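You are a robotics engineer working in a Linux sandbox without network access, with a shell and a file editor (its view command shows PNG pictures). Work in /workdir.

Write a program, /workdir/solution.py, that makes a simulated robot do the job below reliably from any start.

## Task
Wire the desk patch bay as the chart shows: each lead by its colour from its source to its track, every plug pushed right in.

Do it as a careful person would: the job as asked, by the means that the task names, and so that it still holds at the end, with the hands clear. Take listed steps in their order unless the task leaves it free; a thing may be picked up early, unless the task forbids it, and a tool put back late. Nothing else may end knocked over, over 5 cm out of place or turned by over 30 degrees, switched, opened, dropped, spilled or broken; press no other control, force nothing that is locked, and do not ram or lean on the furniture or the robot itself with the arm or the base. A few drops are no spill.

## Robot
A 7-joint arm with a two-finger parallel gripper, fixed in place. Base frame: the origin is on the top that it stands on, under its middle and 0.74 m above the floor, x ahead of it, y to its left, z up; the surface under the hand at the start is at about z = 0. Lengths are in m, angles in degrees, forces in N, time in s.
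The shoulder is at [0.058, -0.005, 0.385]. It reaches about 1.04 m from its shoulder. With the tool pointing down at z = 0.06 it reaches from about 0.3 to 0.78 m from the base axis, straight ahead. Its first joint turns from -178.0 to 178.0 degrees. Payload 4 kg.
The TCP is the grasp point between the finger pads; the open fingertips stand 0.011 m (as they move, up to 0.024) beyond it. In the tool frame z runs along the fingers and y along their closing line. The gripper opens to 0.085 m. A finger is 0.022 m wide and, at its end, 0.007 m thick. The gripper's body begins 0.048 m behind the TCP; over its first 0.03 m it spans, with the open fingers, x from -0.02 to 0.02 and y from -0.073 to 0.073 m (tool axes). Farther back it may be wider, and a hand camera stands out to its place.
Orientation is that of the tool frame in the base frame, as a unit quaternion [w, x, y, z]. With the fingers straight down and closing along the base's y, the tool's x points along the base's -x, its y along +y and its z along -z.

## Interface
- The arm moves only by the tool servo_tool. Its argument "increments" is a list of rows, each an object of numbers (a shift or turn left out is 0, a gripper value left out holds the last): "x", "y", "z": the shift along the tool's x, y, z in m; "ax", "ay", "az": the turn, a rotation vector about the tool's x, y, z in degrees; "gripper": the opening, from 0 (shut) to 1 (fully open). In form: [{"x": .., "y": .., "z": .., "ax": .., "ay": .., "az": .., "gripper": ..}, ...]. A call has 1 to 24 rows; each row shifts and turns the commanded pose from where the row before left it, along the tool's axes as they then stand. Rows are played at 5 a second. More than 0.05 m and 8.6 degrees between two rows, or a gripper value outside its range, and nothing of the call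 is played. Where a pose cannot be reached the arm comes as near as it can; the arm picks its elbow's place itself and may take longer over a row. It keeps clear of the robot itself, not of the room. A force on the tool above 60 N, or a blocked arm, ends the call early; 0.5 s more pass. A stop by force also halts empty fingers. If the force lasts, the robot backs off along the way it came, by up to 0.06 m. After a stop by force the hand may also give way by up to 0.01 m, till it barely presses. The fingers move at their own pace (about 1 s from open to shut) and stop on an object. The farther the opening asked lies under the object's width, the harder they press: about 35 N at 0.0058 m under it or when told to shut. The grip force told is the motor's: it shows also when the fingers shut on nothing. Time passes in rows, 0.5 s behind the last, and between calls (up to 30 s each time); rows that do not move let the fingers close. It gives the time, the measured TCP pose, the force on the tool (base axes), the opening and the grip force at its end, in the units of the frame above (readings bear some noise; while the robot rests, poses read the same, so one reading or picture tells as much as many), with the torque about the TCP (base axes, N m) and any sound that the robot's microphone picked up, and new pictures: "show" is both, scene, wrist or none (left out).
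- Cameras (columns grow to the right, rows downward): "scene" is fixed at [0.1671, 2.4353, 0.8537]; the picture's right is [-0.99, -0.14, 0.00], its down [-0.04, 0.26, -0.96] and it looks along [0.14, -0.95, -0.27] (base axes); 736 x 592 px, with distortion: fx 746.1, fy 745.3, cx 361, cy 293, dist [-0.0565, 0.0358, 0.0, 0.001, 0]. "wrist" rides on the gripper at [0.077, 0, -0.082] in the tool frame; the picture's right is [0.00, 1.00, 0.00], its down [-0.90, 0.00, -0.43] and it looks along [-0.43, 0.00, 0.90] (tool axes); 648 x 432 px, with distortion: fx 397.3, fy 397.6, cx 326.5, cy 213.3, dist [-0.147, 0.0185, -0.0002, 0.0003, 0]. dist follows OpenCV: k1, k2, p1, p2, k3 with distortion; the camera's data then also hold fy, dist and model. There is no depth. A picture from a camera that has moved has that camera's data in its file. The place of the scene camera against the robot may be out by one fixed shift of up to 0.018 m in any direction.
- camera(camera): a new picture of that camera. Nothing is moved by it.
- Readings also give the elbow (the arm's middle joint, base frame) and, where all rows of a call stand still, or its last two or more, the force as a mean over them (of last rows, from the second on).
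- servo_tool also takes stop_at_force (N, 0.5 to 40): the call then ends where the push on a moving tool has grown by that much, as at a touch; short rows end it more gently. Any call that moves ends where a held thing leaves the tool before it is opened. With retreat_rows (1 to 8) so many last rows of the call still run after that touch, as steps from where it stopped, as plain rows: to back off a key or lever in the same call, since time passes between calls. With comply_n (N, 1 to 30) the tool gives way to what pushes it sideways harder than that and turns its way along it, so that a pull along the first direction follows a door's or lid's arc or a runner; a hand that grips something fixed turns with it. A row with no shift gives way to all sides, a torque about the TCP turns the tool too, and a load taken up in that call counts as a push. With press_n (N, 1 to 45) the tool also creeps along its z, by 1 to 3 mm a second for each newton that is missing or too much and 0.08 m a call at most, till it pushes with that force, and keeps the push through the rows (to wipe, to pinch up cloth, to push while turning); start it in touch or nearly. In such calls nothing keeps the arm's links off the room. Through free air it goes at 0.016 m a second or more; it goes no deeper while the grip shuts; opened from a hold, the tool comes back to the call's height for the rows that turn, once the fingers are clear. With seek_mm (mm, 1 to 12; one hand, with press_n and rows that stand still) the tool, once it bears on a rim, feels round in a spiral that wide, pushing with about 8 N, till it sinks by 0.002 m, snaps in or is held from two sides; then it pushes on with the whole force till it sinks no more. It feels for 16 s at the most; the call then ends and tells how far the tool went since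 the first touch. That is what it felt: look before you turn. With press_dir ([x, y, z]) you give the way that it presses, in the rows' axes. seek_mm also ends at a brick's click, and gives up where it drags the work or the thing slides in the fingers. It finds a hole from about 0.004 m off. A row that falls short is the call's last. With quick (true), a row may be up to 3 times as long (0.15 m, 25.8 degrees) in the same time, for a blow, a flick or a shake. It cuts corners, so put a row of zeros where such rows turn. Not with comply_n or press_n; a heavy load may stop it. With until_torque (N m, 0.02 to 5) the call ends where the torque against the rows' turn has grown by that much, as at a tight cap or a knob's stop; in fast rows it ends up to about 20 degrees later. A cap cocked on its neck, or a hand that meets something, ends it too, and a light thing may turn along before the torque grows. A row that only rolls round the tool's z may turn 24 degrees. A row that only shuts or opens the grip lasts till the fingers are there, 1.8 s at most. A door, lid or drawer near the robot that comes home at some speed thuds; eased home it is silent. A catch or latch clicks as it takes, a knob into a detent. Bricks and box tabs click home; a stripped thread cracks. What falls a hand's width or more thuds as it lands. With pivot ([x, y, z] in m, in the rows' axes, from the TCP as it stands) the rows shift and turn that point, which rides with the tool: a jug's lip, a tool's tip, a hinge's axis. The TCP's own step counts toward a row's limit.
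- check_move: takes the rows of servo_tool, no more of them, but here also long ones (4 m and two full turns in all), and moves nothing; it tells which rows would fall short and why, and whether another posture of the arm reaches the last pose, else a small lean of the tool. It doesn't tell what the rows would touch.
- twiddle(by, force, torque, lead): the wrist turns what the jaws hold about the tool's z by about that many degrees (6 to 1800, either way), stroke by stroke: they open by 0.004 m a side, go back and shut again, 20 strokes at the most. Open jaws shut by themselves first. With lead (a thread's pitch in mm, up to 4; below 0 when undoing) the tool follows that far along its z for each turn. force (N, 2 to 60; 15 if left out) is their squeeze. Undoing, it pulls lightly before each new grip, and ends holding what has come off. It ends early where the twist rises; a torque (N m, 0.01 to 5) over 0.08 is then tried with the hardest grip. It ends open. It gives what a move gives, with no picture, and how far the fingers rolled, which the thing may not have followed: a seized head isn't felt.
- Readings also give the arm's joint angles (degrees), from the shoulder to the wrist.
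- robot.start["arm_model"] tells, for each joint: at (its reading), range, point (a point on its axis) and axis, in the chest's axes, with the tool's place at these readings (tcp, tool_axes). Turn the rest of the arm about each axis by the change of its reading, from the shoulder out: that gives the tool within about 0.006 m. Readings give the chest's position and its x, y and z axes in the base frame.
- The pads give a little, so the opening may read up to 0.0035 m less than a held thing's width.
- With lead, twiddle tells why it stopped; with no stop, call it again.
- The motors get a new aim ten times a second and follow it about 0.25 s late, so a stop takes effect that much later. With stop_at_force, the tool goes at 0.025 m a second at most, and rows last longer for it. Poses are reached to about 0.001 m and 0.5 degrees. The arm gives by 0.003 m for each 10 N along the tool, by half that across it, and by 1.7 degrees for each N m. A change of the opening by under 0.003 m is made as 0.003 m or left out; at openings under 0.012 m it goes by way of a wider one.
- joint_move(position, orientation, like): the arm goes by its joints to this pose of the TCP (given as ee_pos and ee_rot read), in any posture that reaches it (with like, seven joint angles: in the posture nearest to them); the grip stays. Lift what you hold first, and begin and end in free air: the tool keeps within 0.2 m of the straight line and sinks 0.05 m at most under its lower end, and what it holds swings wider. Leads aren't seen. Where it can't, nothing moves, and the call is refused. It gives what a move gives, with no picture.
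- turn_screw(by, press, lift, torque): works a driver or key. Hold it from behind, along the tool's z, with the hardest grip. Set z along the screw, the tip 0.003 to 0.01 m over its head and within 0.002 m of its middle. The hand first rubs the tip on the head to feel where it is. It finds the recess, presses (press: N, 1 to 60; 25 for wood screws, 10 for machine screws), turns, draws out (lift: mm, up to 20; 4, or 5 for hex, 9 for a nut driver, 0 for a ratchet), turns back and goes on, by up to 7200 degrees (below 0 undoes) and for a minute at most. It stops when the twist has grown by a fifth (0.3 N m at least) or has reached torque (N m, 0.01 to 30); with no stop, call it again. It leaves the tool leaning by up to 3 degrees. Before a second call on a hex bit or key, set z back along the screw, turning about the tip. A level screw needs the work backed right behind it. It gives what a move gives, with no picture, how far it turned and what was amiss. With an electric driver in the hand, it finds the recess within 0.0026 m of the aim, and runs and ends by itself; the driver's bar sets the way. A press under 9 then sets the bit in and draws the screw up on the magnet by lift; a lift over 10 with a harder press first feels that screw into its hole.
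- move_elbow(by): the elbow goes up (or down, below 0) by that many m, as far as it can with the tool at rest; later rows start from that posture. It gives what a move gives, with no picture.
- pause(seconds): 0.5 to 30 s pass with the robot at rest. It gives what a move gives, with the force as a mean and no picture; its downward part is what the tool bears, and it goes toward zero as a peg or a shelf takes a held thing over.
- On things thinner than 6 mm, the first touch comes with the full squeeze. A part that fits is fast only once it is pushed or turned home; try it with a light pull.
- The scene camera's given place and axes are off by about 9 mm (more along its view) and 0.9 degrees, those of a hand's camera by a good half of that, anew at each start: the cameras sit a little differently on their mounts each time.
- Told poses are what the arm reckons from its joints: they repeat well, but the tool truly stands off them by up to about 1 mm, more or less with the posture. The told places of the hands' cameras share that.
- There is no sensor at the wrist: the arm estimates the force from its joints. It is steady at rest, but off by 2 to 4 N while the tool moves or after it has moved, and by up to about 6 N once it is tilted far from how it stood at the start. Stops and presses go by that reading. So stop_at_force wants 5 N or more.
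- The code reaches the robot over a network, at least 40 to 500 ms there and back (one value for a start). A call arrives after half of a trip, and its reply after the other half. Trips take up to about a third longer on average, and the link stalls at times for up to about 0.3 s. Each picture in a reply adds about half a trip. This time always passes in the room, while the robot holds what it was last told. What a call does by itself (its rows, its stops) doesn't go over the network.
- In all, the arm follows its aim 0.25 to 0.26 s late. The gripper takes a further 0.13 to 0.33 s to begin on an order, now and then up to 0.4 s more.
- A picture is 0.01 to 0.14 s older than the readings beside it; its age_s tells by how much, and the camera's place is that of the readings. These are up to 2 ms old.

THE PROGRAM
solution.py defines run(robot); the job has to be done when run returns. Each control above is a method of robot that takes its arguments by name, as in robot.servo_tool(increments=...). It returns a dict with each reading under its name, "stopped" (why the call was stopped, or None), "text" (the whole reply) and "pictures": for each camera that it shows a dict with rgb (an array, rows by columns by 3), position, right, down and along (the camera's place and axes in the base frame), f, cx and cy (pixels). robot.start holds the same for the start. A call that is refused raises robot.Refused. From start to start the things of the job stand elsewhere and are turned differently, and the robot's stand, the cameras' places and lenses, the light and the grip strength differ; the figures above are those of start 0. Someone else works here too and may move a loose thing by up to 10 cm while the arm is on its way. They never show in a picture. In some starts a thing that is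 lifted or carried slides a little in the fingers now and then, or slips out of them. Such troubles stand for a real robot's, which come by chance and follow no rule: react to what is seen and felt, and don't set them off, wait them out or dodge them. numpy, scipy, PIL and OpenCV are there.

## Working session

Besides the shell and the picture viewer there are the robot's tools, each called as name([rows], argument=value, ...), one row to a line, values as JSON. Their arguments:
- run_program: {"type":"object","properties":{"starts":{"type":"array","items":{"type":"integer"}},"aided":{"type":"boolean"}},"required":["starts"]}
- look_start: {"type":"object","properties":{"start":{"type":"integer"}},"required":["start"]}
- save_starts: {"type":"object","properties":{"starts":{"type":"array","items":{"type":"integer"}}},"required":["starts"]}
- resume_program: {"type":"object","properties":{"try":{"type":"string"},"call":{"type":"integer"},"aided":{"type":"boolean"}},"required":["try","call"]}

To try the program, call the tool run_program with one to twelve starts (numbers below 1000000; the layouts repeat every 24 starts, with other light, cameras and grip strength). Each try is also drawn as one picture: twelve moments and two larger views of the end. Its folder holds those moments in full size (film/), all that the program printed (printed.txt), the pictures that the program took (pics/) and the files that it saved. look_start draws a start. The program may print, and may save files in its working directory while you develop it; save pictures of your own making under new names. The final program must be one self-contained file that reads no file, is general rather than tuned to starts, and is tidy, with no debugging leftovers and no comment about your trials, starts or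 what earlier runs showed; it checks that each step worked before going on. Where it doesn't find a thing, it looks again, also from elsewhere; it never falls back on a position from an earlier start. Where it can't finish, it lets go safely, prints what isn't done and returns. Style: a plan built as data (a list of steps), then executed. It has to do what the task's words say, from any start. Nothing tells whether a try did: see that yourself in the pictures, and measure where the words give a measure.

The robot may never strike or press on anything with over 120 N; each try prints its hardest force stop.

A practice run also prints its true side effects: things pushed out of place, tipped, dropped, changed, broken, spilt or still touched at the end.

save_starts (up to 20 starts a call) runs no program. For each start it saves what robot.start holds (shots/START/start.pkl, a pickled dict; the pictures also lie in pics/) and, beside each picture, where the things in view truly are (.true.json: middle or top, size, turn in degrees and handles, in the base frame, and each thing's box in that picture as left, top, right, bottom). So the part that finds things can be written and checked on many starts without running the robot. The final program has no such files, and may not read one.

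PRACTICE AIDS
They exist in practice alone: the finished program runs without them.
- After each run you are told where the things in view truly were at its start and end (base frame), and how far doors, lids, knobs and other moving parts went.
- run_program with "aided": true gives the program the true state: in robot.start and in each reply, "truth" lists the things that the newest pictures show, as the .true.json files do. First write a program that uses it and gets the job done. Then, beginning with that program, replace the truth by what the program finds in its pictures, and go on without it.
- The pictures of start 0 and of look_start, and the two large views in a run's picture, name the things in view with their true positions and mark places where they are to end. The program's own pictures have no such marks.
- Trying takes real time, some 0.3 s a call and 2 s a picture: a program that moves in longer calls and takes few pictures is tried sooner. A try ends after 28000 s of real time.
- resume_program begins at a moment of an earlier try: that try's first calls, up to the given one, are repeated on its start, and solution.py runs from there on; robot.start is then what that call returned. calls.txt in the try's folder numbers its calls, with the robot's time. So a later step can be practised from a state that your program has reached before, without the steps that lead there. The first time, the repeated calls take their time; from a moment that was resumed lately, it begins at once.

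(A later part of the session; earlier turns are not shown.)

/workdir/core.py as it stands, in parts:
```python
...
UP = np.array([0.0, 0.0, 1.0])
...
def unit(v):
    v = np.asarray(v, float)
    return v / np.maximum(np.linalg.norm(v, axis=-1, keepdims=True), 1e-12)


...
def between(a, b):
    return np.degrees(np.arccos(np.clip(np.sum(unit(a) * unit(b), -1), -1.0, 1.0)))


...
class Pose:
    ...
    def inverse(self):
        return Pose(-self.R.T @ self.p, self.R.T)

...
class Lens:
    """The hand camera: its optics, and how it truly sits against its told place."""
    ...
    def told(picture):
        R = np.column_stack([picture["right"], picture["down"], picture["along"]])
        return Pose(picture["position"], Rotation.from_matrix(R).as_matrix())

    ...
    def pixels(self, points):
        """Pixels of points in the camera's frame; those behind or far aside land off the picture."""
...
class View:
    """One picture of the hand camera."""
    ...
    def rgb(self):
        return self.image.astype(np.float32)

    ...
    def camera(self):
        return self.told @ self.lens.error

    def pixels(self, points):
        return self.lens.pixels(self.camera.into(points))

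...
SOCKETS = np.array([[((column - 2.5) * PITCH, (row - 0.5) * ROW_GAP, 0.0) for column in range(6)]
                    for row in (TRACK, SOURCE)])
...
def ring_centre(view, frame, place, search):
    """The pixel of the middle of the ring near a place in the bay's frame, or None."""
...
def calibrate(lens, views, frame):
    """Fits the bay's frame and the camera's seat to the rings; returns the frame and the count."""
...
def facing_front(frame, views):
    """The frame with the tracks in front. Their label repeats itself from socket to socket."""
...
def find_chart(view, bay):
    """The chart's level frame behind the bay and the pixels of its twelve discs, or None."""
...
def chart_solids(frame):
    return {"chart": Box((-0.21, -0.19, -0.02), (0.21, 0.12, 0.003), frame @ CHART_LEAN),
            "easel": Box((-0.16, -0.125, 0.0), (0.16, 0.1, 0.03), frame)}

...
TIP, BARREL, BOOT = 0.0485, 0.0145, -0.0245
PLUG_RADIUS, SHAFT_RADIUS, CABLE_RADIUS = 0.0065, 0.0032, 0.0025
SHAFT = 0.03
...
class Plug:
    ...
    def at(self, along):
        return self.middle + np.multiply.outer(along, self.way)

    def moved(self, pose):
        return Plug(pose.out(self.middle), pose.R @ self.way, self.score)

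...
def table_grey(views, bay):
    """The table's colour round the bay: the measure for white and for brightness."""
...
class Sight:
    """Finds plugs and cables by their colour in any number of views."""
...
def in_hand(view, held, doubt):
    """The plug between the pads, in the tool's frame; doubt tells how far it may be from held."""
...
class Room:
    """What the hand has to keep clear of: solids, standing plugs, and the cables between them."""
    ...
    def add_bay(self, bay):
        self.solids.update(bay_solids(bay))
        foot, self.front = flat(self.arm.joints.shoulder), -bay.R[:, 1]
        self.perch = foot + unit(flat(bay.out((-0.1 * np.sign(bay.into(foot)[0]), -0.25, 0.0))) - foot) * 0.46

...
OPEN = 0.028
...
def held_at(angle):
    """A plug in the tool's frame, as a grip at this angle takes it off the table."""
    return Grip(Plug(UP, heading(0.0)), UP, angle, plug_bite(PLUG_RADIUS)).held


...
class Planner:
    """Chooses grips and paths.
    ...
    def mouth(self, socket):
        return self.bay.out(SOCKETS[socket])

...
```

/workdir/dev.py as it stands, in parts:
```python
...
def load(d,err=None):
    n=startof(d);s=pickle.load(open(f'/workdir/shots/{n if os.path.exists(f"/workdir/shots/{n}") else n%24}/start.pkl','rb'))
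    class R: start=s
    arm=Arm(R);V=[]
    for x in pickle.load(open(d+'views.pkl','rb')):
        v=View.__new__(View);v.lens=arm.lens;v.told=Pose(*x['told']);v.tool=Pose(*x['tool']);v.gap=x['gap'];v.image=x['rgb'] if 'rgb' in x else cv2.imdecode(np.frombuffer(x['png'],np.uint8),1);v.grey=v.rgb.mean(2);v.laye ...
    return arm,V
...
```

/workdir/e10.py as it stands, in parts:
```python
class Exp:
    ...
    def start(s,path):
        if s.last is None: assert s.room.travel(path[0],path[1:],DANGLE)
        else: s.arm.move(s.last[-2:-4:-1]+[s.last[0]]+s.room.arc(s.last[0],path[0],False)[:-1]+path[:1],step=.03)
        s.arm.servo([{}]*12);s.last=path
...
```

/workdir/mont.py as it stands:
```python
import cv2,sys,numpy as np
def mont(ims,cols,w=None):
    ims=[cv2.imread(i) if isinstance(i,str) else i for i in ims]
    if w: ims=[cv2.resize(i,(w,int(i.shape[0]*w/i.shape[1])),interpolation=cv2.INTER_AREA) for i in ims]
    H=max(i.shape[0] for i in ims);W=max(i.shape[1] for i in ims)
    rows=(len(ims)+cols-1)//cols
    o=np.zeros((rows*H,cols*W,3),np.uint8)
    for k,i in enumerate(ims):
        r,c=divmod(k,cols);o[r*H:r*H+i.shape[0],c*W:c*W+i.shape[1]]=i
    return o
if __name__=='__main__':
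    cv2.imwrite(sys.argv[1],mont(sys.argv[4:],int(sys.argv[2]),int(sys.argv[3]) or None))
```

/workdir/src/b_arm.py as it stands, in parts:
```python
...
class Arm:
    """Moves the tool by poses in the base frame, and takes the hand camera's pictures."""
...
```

View /workdir/runs/050_start55/film.png

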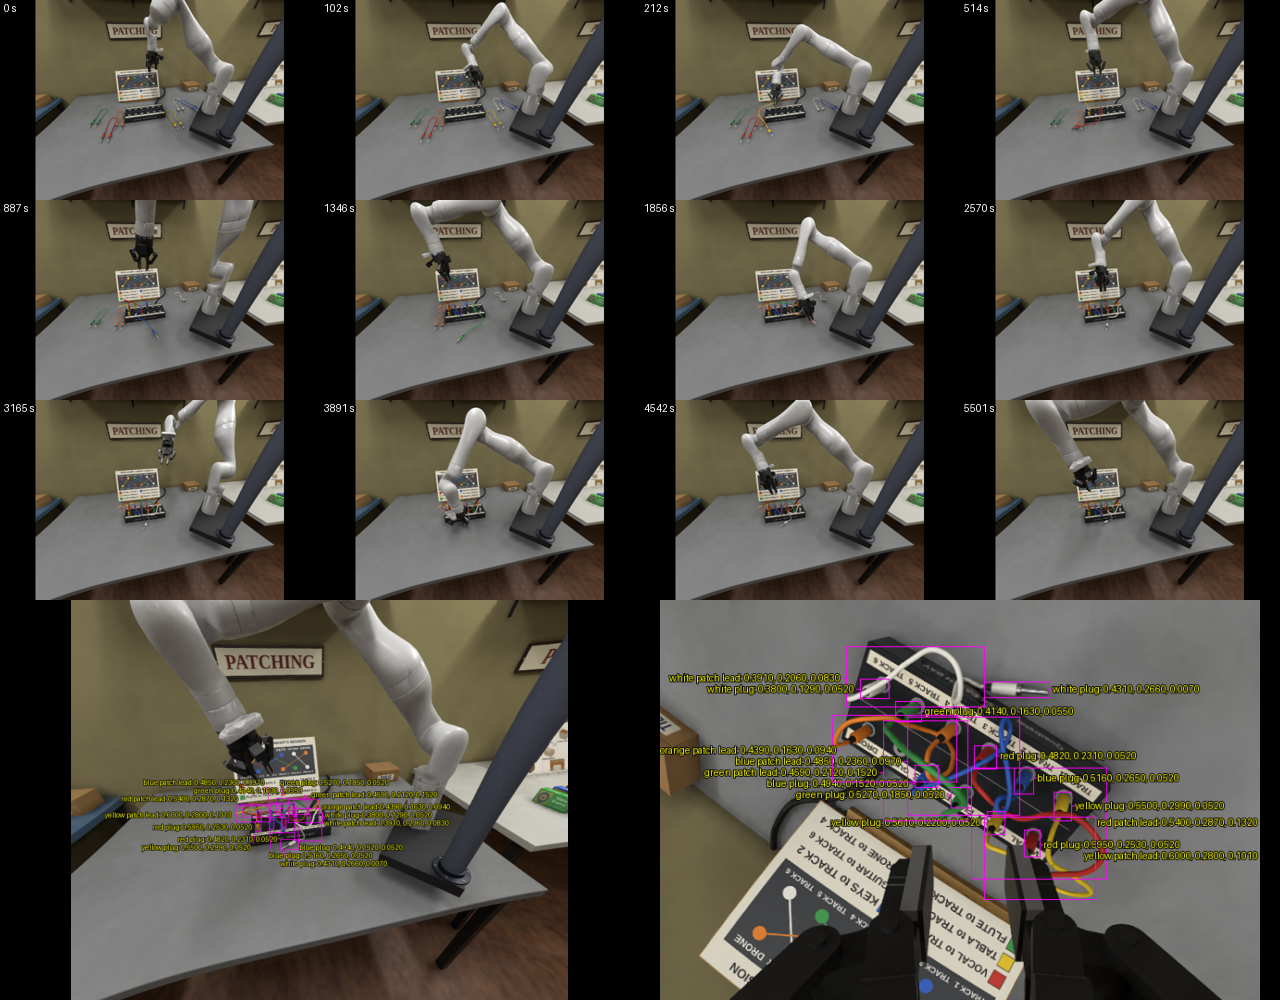

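View /workdir/runs/050_start60/film.png

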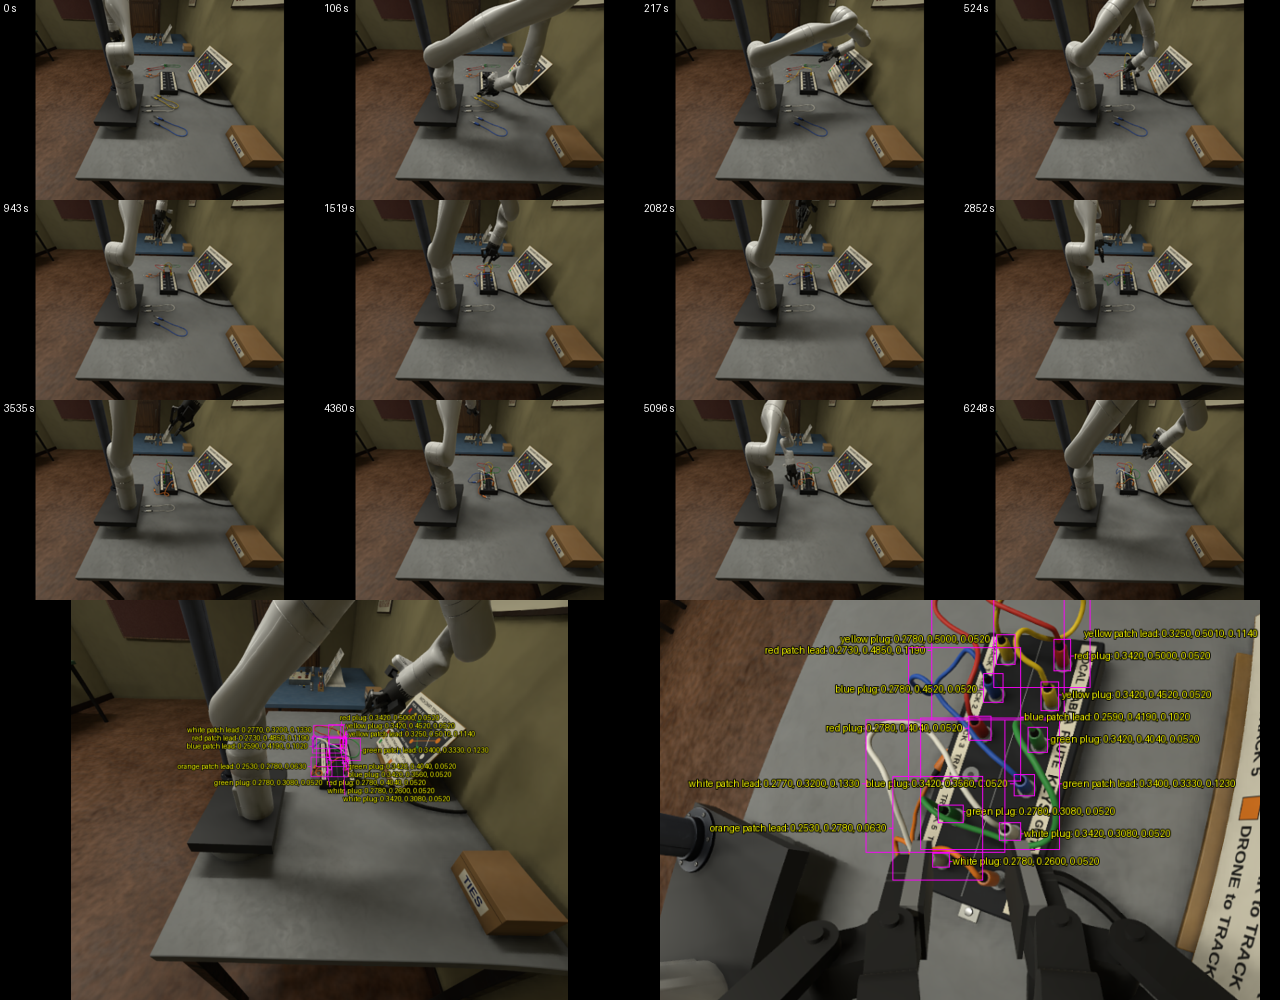

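```bash
cd /workdir && cat > pv.py <<'EOF'
# pv.py run start cols scale from to [every] : montage of a run's saved pictures by call number
import sys,glob,cv2,os,numpy as np
from mont import mont
run,s,cols,scale,a,b=sys.argv[1],sys.argv[2],int(sys.argv[3]),float(sys.argv[4]),int(sys.argv[5]),int(sys.argv[6]);ev=int(sys.argv[7]) if len(sys.argv)>7 else 1
d=f'runs/{run}_start{s}/pics/';ns=sorted(int(os.path.basename(f).split('_')[0]) for f in glob.glob(d+'*_wrist.png'));ns=[n for n in ns if a<=n<=b][::ev];ims=[]
for n in ns:
    im=cv2.resize(cv2.imread(d+'%03d_wrist.png'%n),None,fx=scale,fy=scale,interpolation=cv2.INTER_AREA);cv2.putText(im,str(n),(3,14),0,.5,(0,255,255),1);ims.append(im)
print(len(ns));cv2.imwrite('v/a.png',mont(ims,cols))
EOF
awk '$2>1700 && !a {print; a=1} $2>2600 && !b {print; b=1} $2>3200 && !c {print; c=1}' runs/050_start55/calls.txt; python3 pv.py 050 55 7 0.42 960 1300
```

```text
848 1701.4 s servo_tool
1230 2600.6 s check_move
1492 3201.7 s servo_tool
67
```

View /workdir/v/a.png

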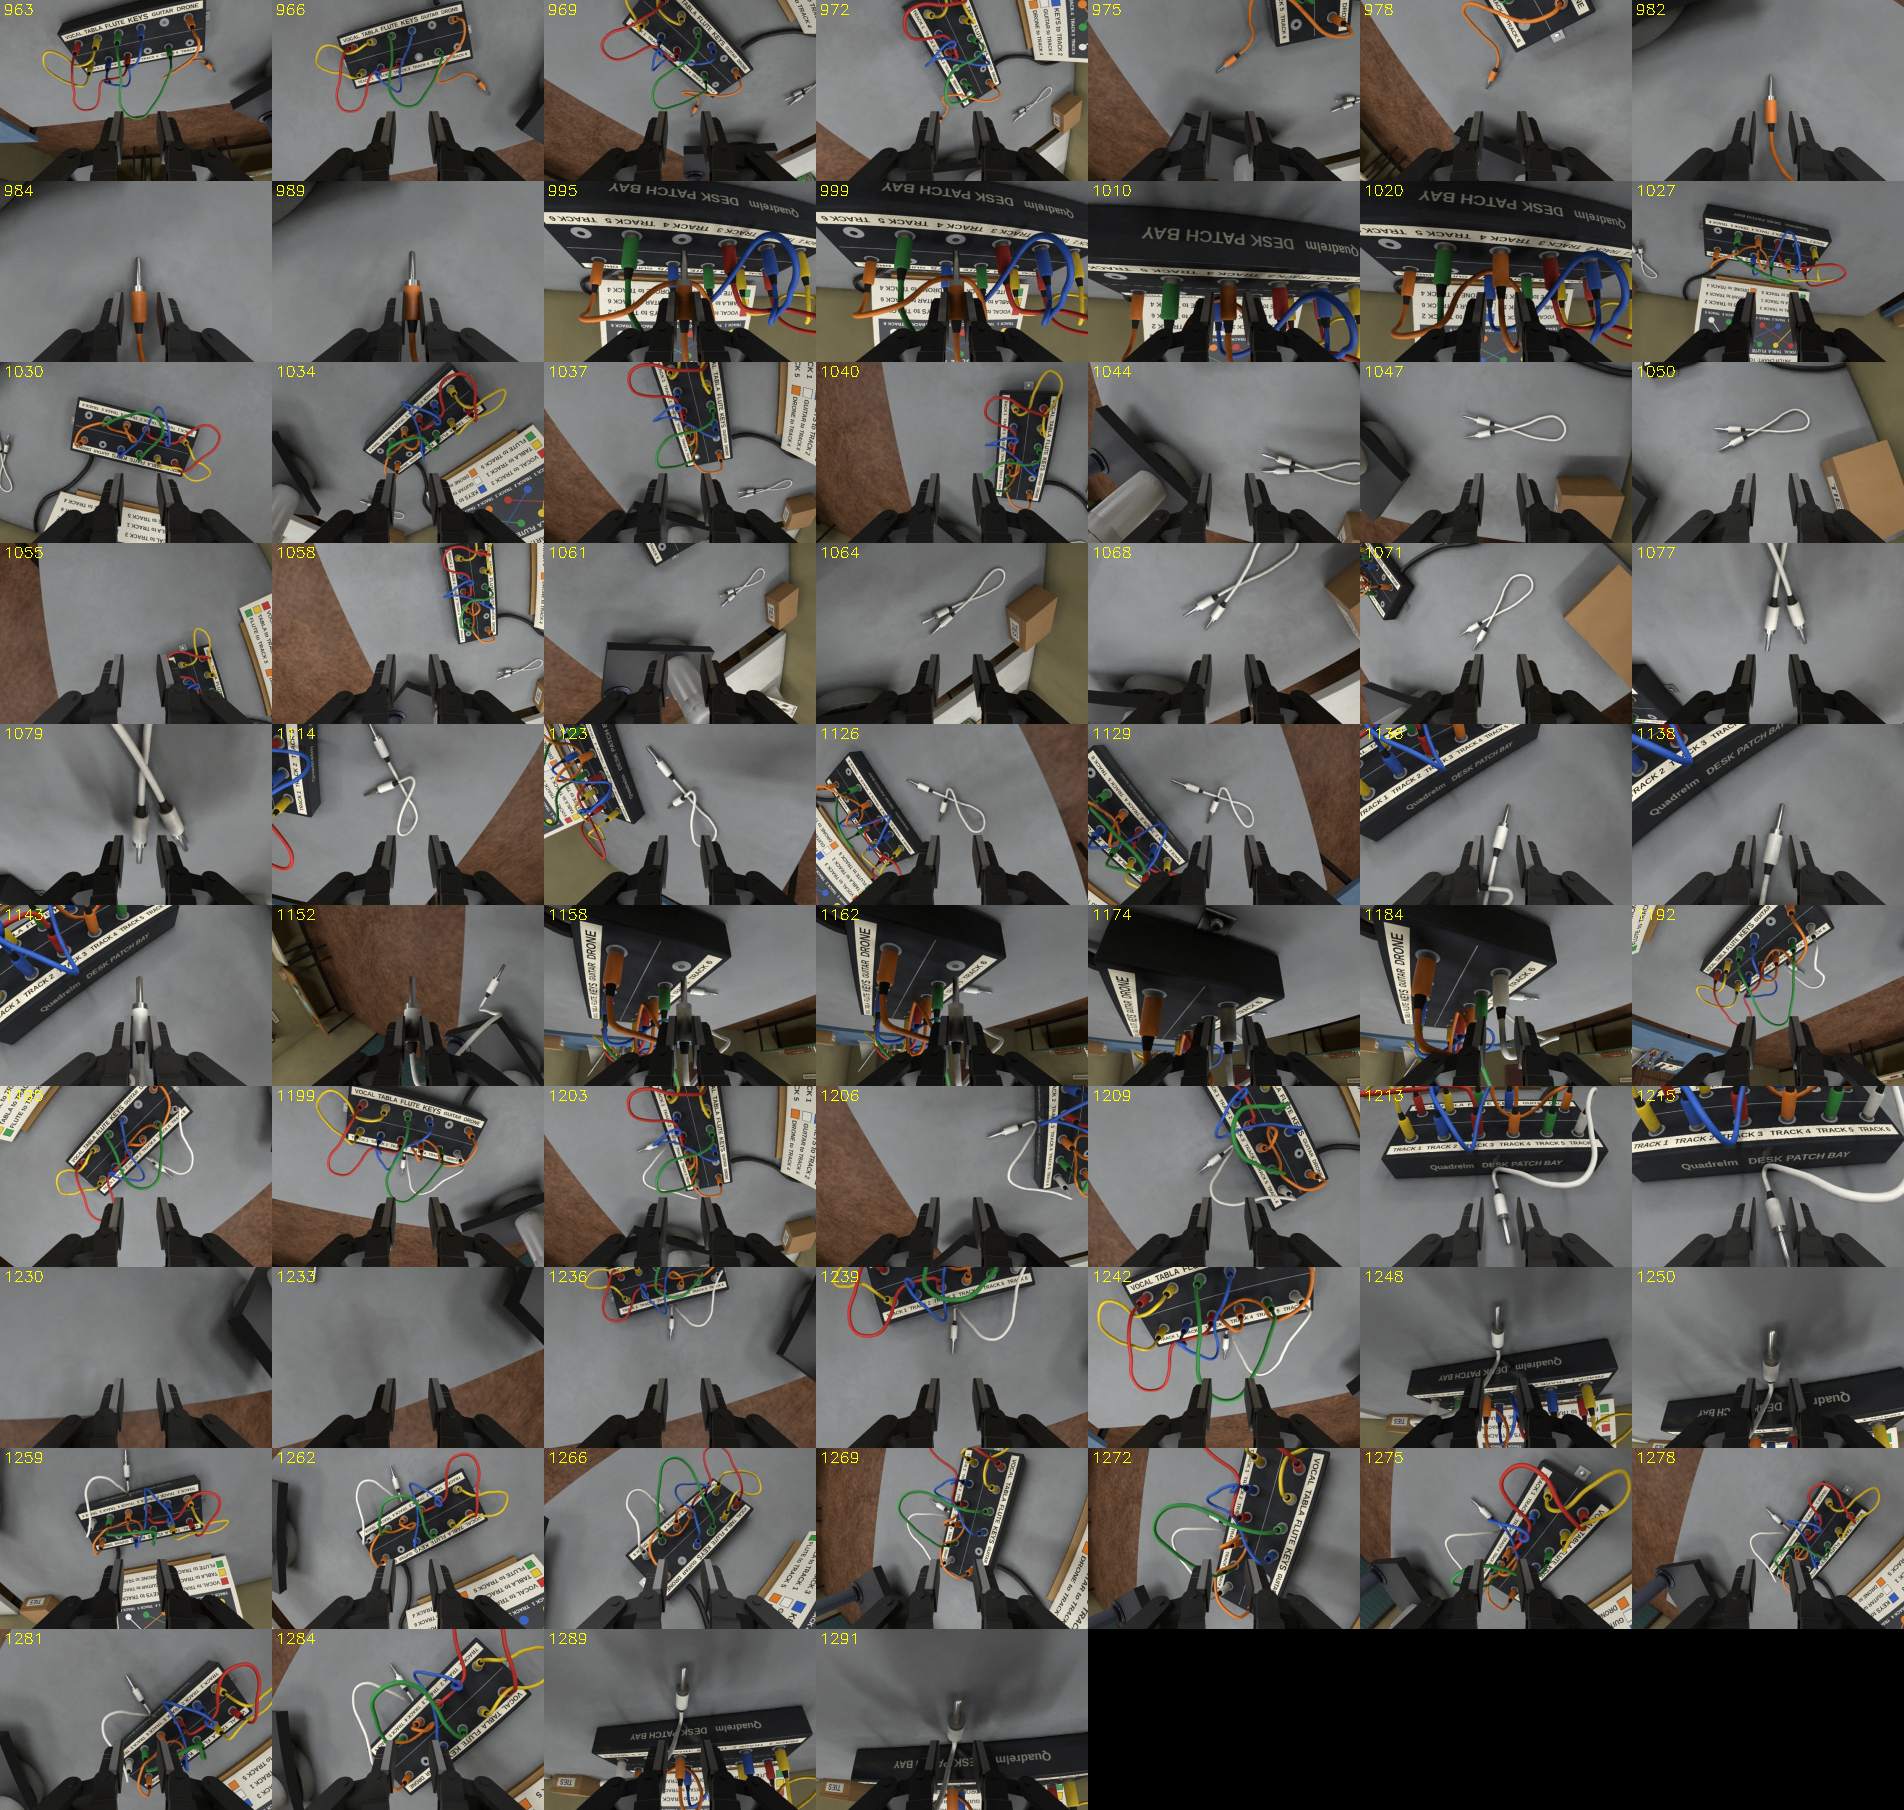

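```bash
cd /workdir && python3 pv.py 050 60 8 0.36 230 900 && cp v/a.png v/b.png
```

```text
128
```

View /workdir/v/b.png

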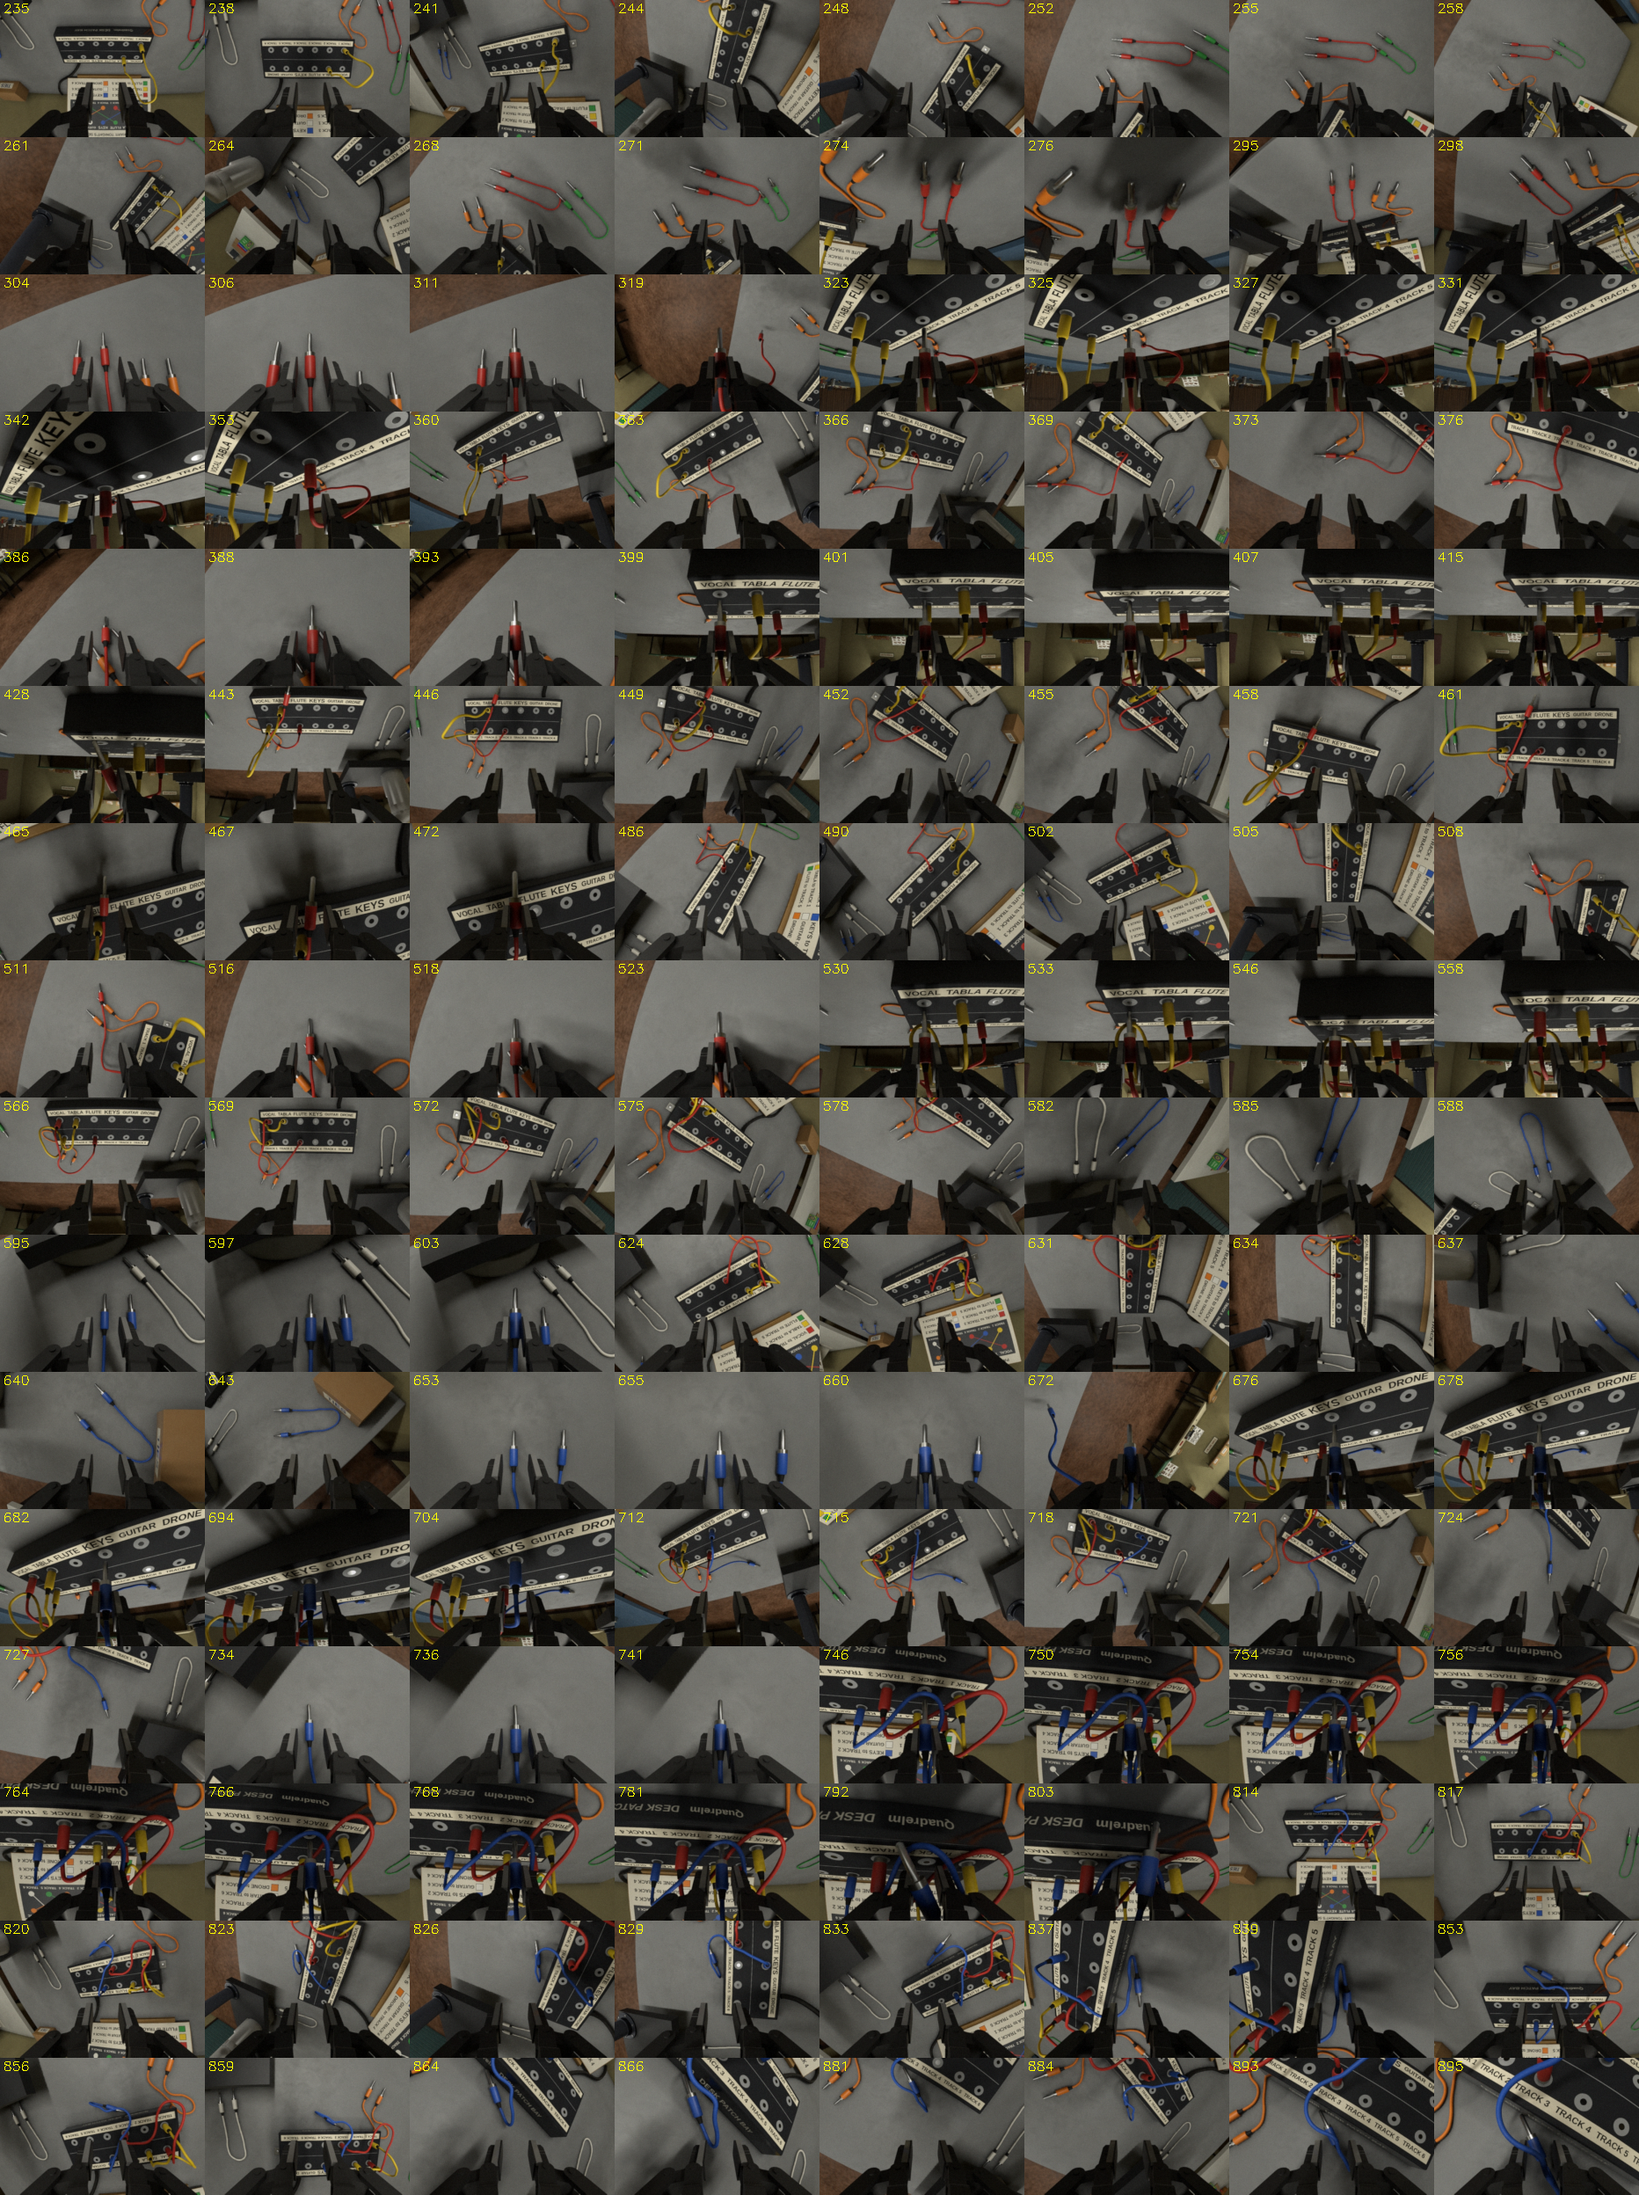

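```bash
cd /workdir && cat >> dev.py <<'EOF'
import json
def fromfiles(run,s):
    """arm, views by call number, room, sight, planner from a run without trace"""
    d=f'/workdir/runs/{run}_start{s}/pics/';st=pickle.load(open(f'/workdir/shots/{s%24}/start.pkl','rb'))
    class R: start=st
    arm=Arm(R)
    j=json.load(open(d+'000_wrist.json'));j['rgb']=np.zeros((432,648,3));told=arm.lens.told_mount;arm.lens=Lens(j,arm.pose);arm.lens.told_mount=told
    def view(n,gap=OPEN):
        j=json.load(open(d+'%03d_wrist.json'%n));j['rgb']=cv2.imread(d+'%03d_wrist.png'%n)[...,::-1]
        return View(arm.lens,j,Lens.told(j)@told.inverse(),gap)
    ns=sorted(int(os.path.basename(f).split('_')[0]) for f in glob.glob(d+'*_wrist.png'))[1:]
    V=[view(n) for n in ns[:12]]
    fr=[f for f in map(find_bay,V[:3]) if f][0];fr=facing_front(calibrate(arm.lens,V[:2],fr)[0],V[:2])
    for a in range(2,6):
        ch=find_chart(V[a],fr)
        if ch: break
    grey=table_grey(V[:a+1],fr);fr,n=calibrate(arm.lens,V[a+1:a+7],fr)
    room=Room(arm);room.solids.update(chart_solids(ch[0]));room.add_bay(fr);sight=Sight(fr,room,grey)
    return arm,view,ns,room,sight,Planner(room,sight)
def drawplug(im,v,p,k,col=(0,255,0)):
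    ac=unit(np.cross(p.way,p.middle-v.camera.p))
    for a,b,r in ((-BARREL,TIP-SHAFT,PLUG_RADIUS),(TIP-SHAFT,TIP,SHAFT_RADIUS)):
        cv2.polylines(im,[np.int32(v.pixels(np.array([p.at(a)+ac*r,p.at(b)+ac*r,p.at(b)-ac*r,p.at(a)-ac*r]))*k)],True,col,1)
EOF
cat > t80.py <<'EOF'
from dev import *
arm,view,ns,room,sight,pl=fromfiles('050',60);ims=[]
for seq,sock in (((393,399,401,405,407,415,428),(1,0)),((741,746,750,754,756,764,766,768,781,792),(0,1))):
    held=held_at(40)
    for i,n in enumerate(seq):
        v=view(n,.013);held=in_hand(v,held,2.0 if i==0 else .7);w=held.moved(v.tool)
        im=np.uint8(255*(v.rgb[...,::-1]/255)**.55).copy();im=cv2.resize(im,None,fx=2,fy=2,interpolation=cv2.INTER_CUBIC);drawplug(im,v,w,2)
        cv2.circle(im,tuple(np.int32(v.pixels(pl.mouth(sock))*2)),4,(0,0,255),-1)
        im=im[280:,470:830].copy();cv2.putText(im,str(n),(3,14),0,.5,(0,255,255),1);ims.append(im)
        print(n,held.middle,held.way,round(held.score,2),'tip-mouth',(w.at(TIP)-pl.mouth(sock))*1000,'tilt',round(between(w.way,-UP)),ring_centre(v,pl.bay,SOCKETS[sock],.003))
cv2.imwrite('v/a.png',mont(ims,6))
EOF
timeout 400 python3 t80.py
```

```text
393 [-0.0043 -0.001   0.0294] [0.6885 0.0208 0.725 ] 3.85 tip-mouth [-256.46     89.1983   25.2011] tilt 110 None
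399 [-0.0042 -0.0011  0.0293] [0.8103 0.013  0.5859] 3.89 tip-mouth [ 8.3425 -1.0765 10.832 ] tilt 10 [332.3304 143.5636]
401 [-0.0046 -0.0014  0.0302] [0.8    0.0091 0.6   ] 3.63 tip-mouth [-1.199   0.5826 12.2438] tilt 1 [333.0497 127.4336]
405 [-0.0049 -0.001   0.0304] [0.8182 0.0463 0.5731] 3.76 tip-mouth [10.0371 -6.3255  1.7472] tilt 3 [323.4306 161.5394]
407 [-0.0044 -0.0013  0.0302] [0.8232 0.0232 0.5673] 3.65 tip-mouth [ 0.5486  2.2828 11.6727] tilt 2 [340.0407 127.1355]
415 [-0.0047 -0.0016  0.0302] [0.8199 0.0196 0.5722] 3.77 tip-mouth [-1.7045  0.4882 11.1947] tilt 0 [333.2826 127.3011]
428 [-0.0056 -0.0016  0.0266] [0.8236 0.0227 0.5667] 3.27 tip-mouth [ 5.3896 -6.7508 -6.5083] tilt 1 None
741 [-0.0018 -0.0008  0.0219] [0.6307 0.0025 0.776 ] 3.91 tip-mouth [-190.1541 -164.8636   -8.0562] tilt 77 None
746 [-0.0015 -0.001   0.022 ] [0.6318 0.0113 0.775 ] 3.62 tip-mouth [-0.6304  0.5917 13.8789] tilt 0 None
750 [-0.002  -0.0008  0.022 ] [ 0.6489 -0.0147  0.7607] 3.76 tip-mouth [-1.4465 -1.5695 12.2716] tilt 2 [333.2117 145.8873]
754 [-0.0019 -0.001   0.0223] [ 0.7389 -0.0086  0.6738] 3.71 tip-mouth [-6.0714 -0.669  10.7971] tilt 7 [328.2425 145.857 ]
756 [-0.0016 -0.0007  0.0223] [ 0.7516 -0.0116  0.6596] 3.8 tip-mouth [-1.6483 -0.2221 11.6397] tilt 1 [330.4408 133.7118]
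764 [-0.0049 -0.0005  0.0249] [ 0.6885 -0.0203  0.7249] 3.61 tip-mouth [ 7.6974  1.6109 12.0001] tilt 5 [328.9924 133.6628]
766 [-0.0052 -0.001   0.0251] [ 0.7185 -0.0091  0.6954] 3.67 tip-mouth [-8.6672 -2.1857 11.1841] tilt 15 None
768 [-0.0056 -0.001   0.0257] [ 0.7435 -0.0089  0.6686] 3.61 tip-mouth [-6.8627 -0.6894 11.792 ] tilt 11 [327.9281 152.4616]
781 [-0.0063 -0.0003  0.0251] [0.7684 0.031  0.6392] 3.44 tip-mouth [-10.5209  -1.9478  -8.369 ] tilt 12 None
792 [-0.0168 -0.0011  0.0163] [0.7628 0.0348 0.6457] 2.68 tip-mouth [  7.717    1.6571 -22.4561] tilt 12 [338.1774 247.5223]
```

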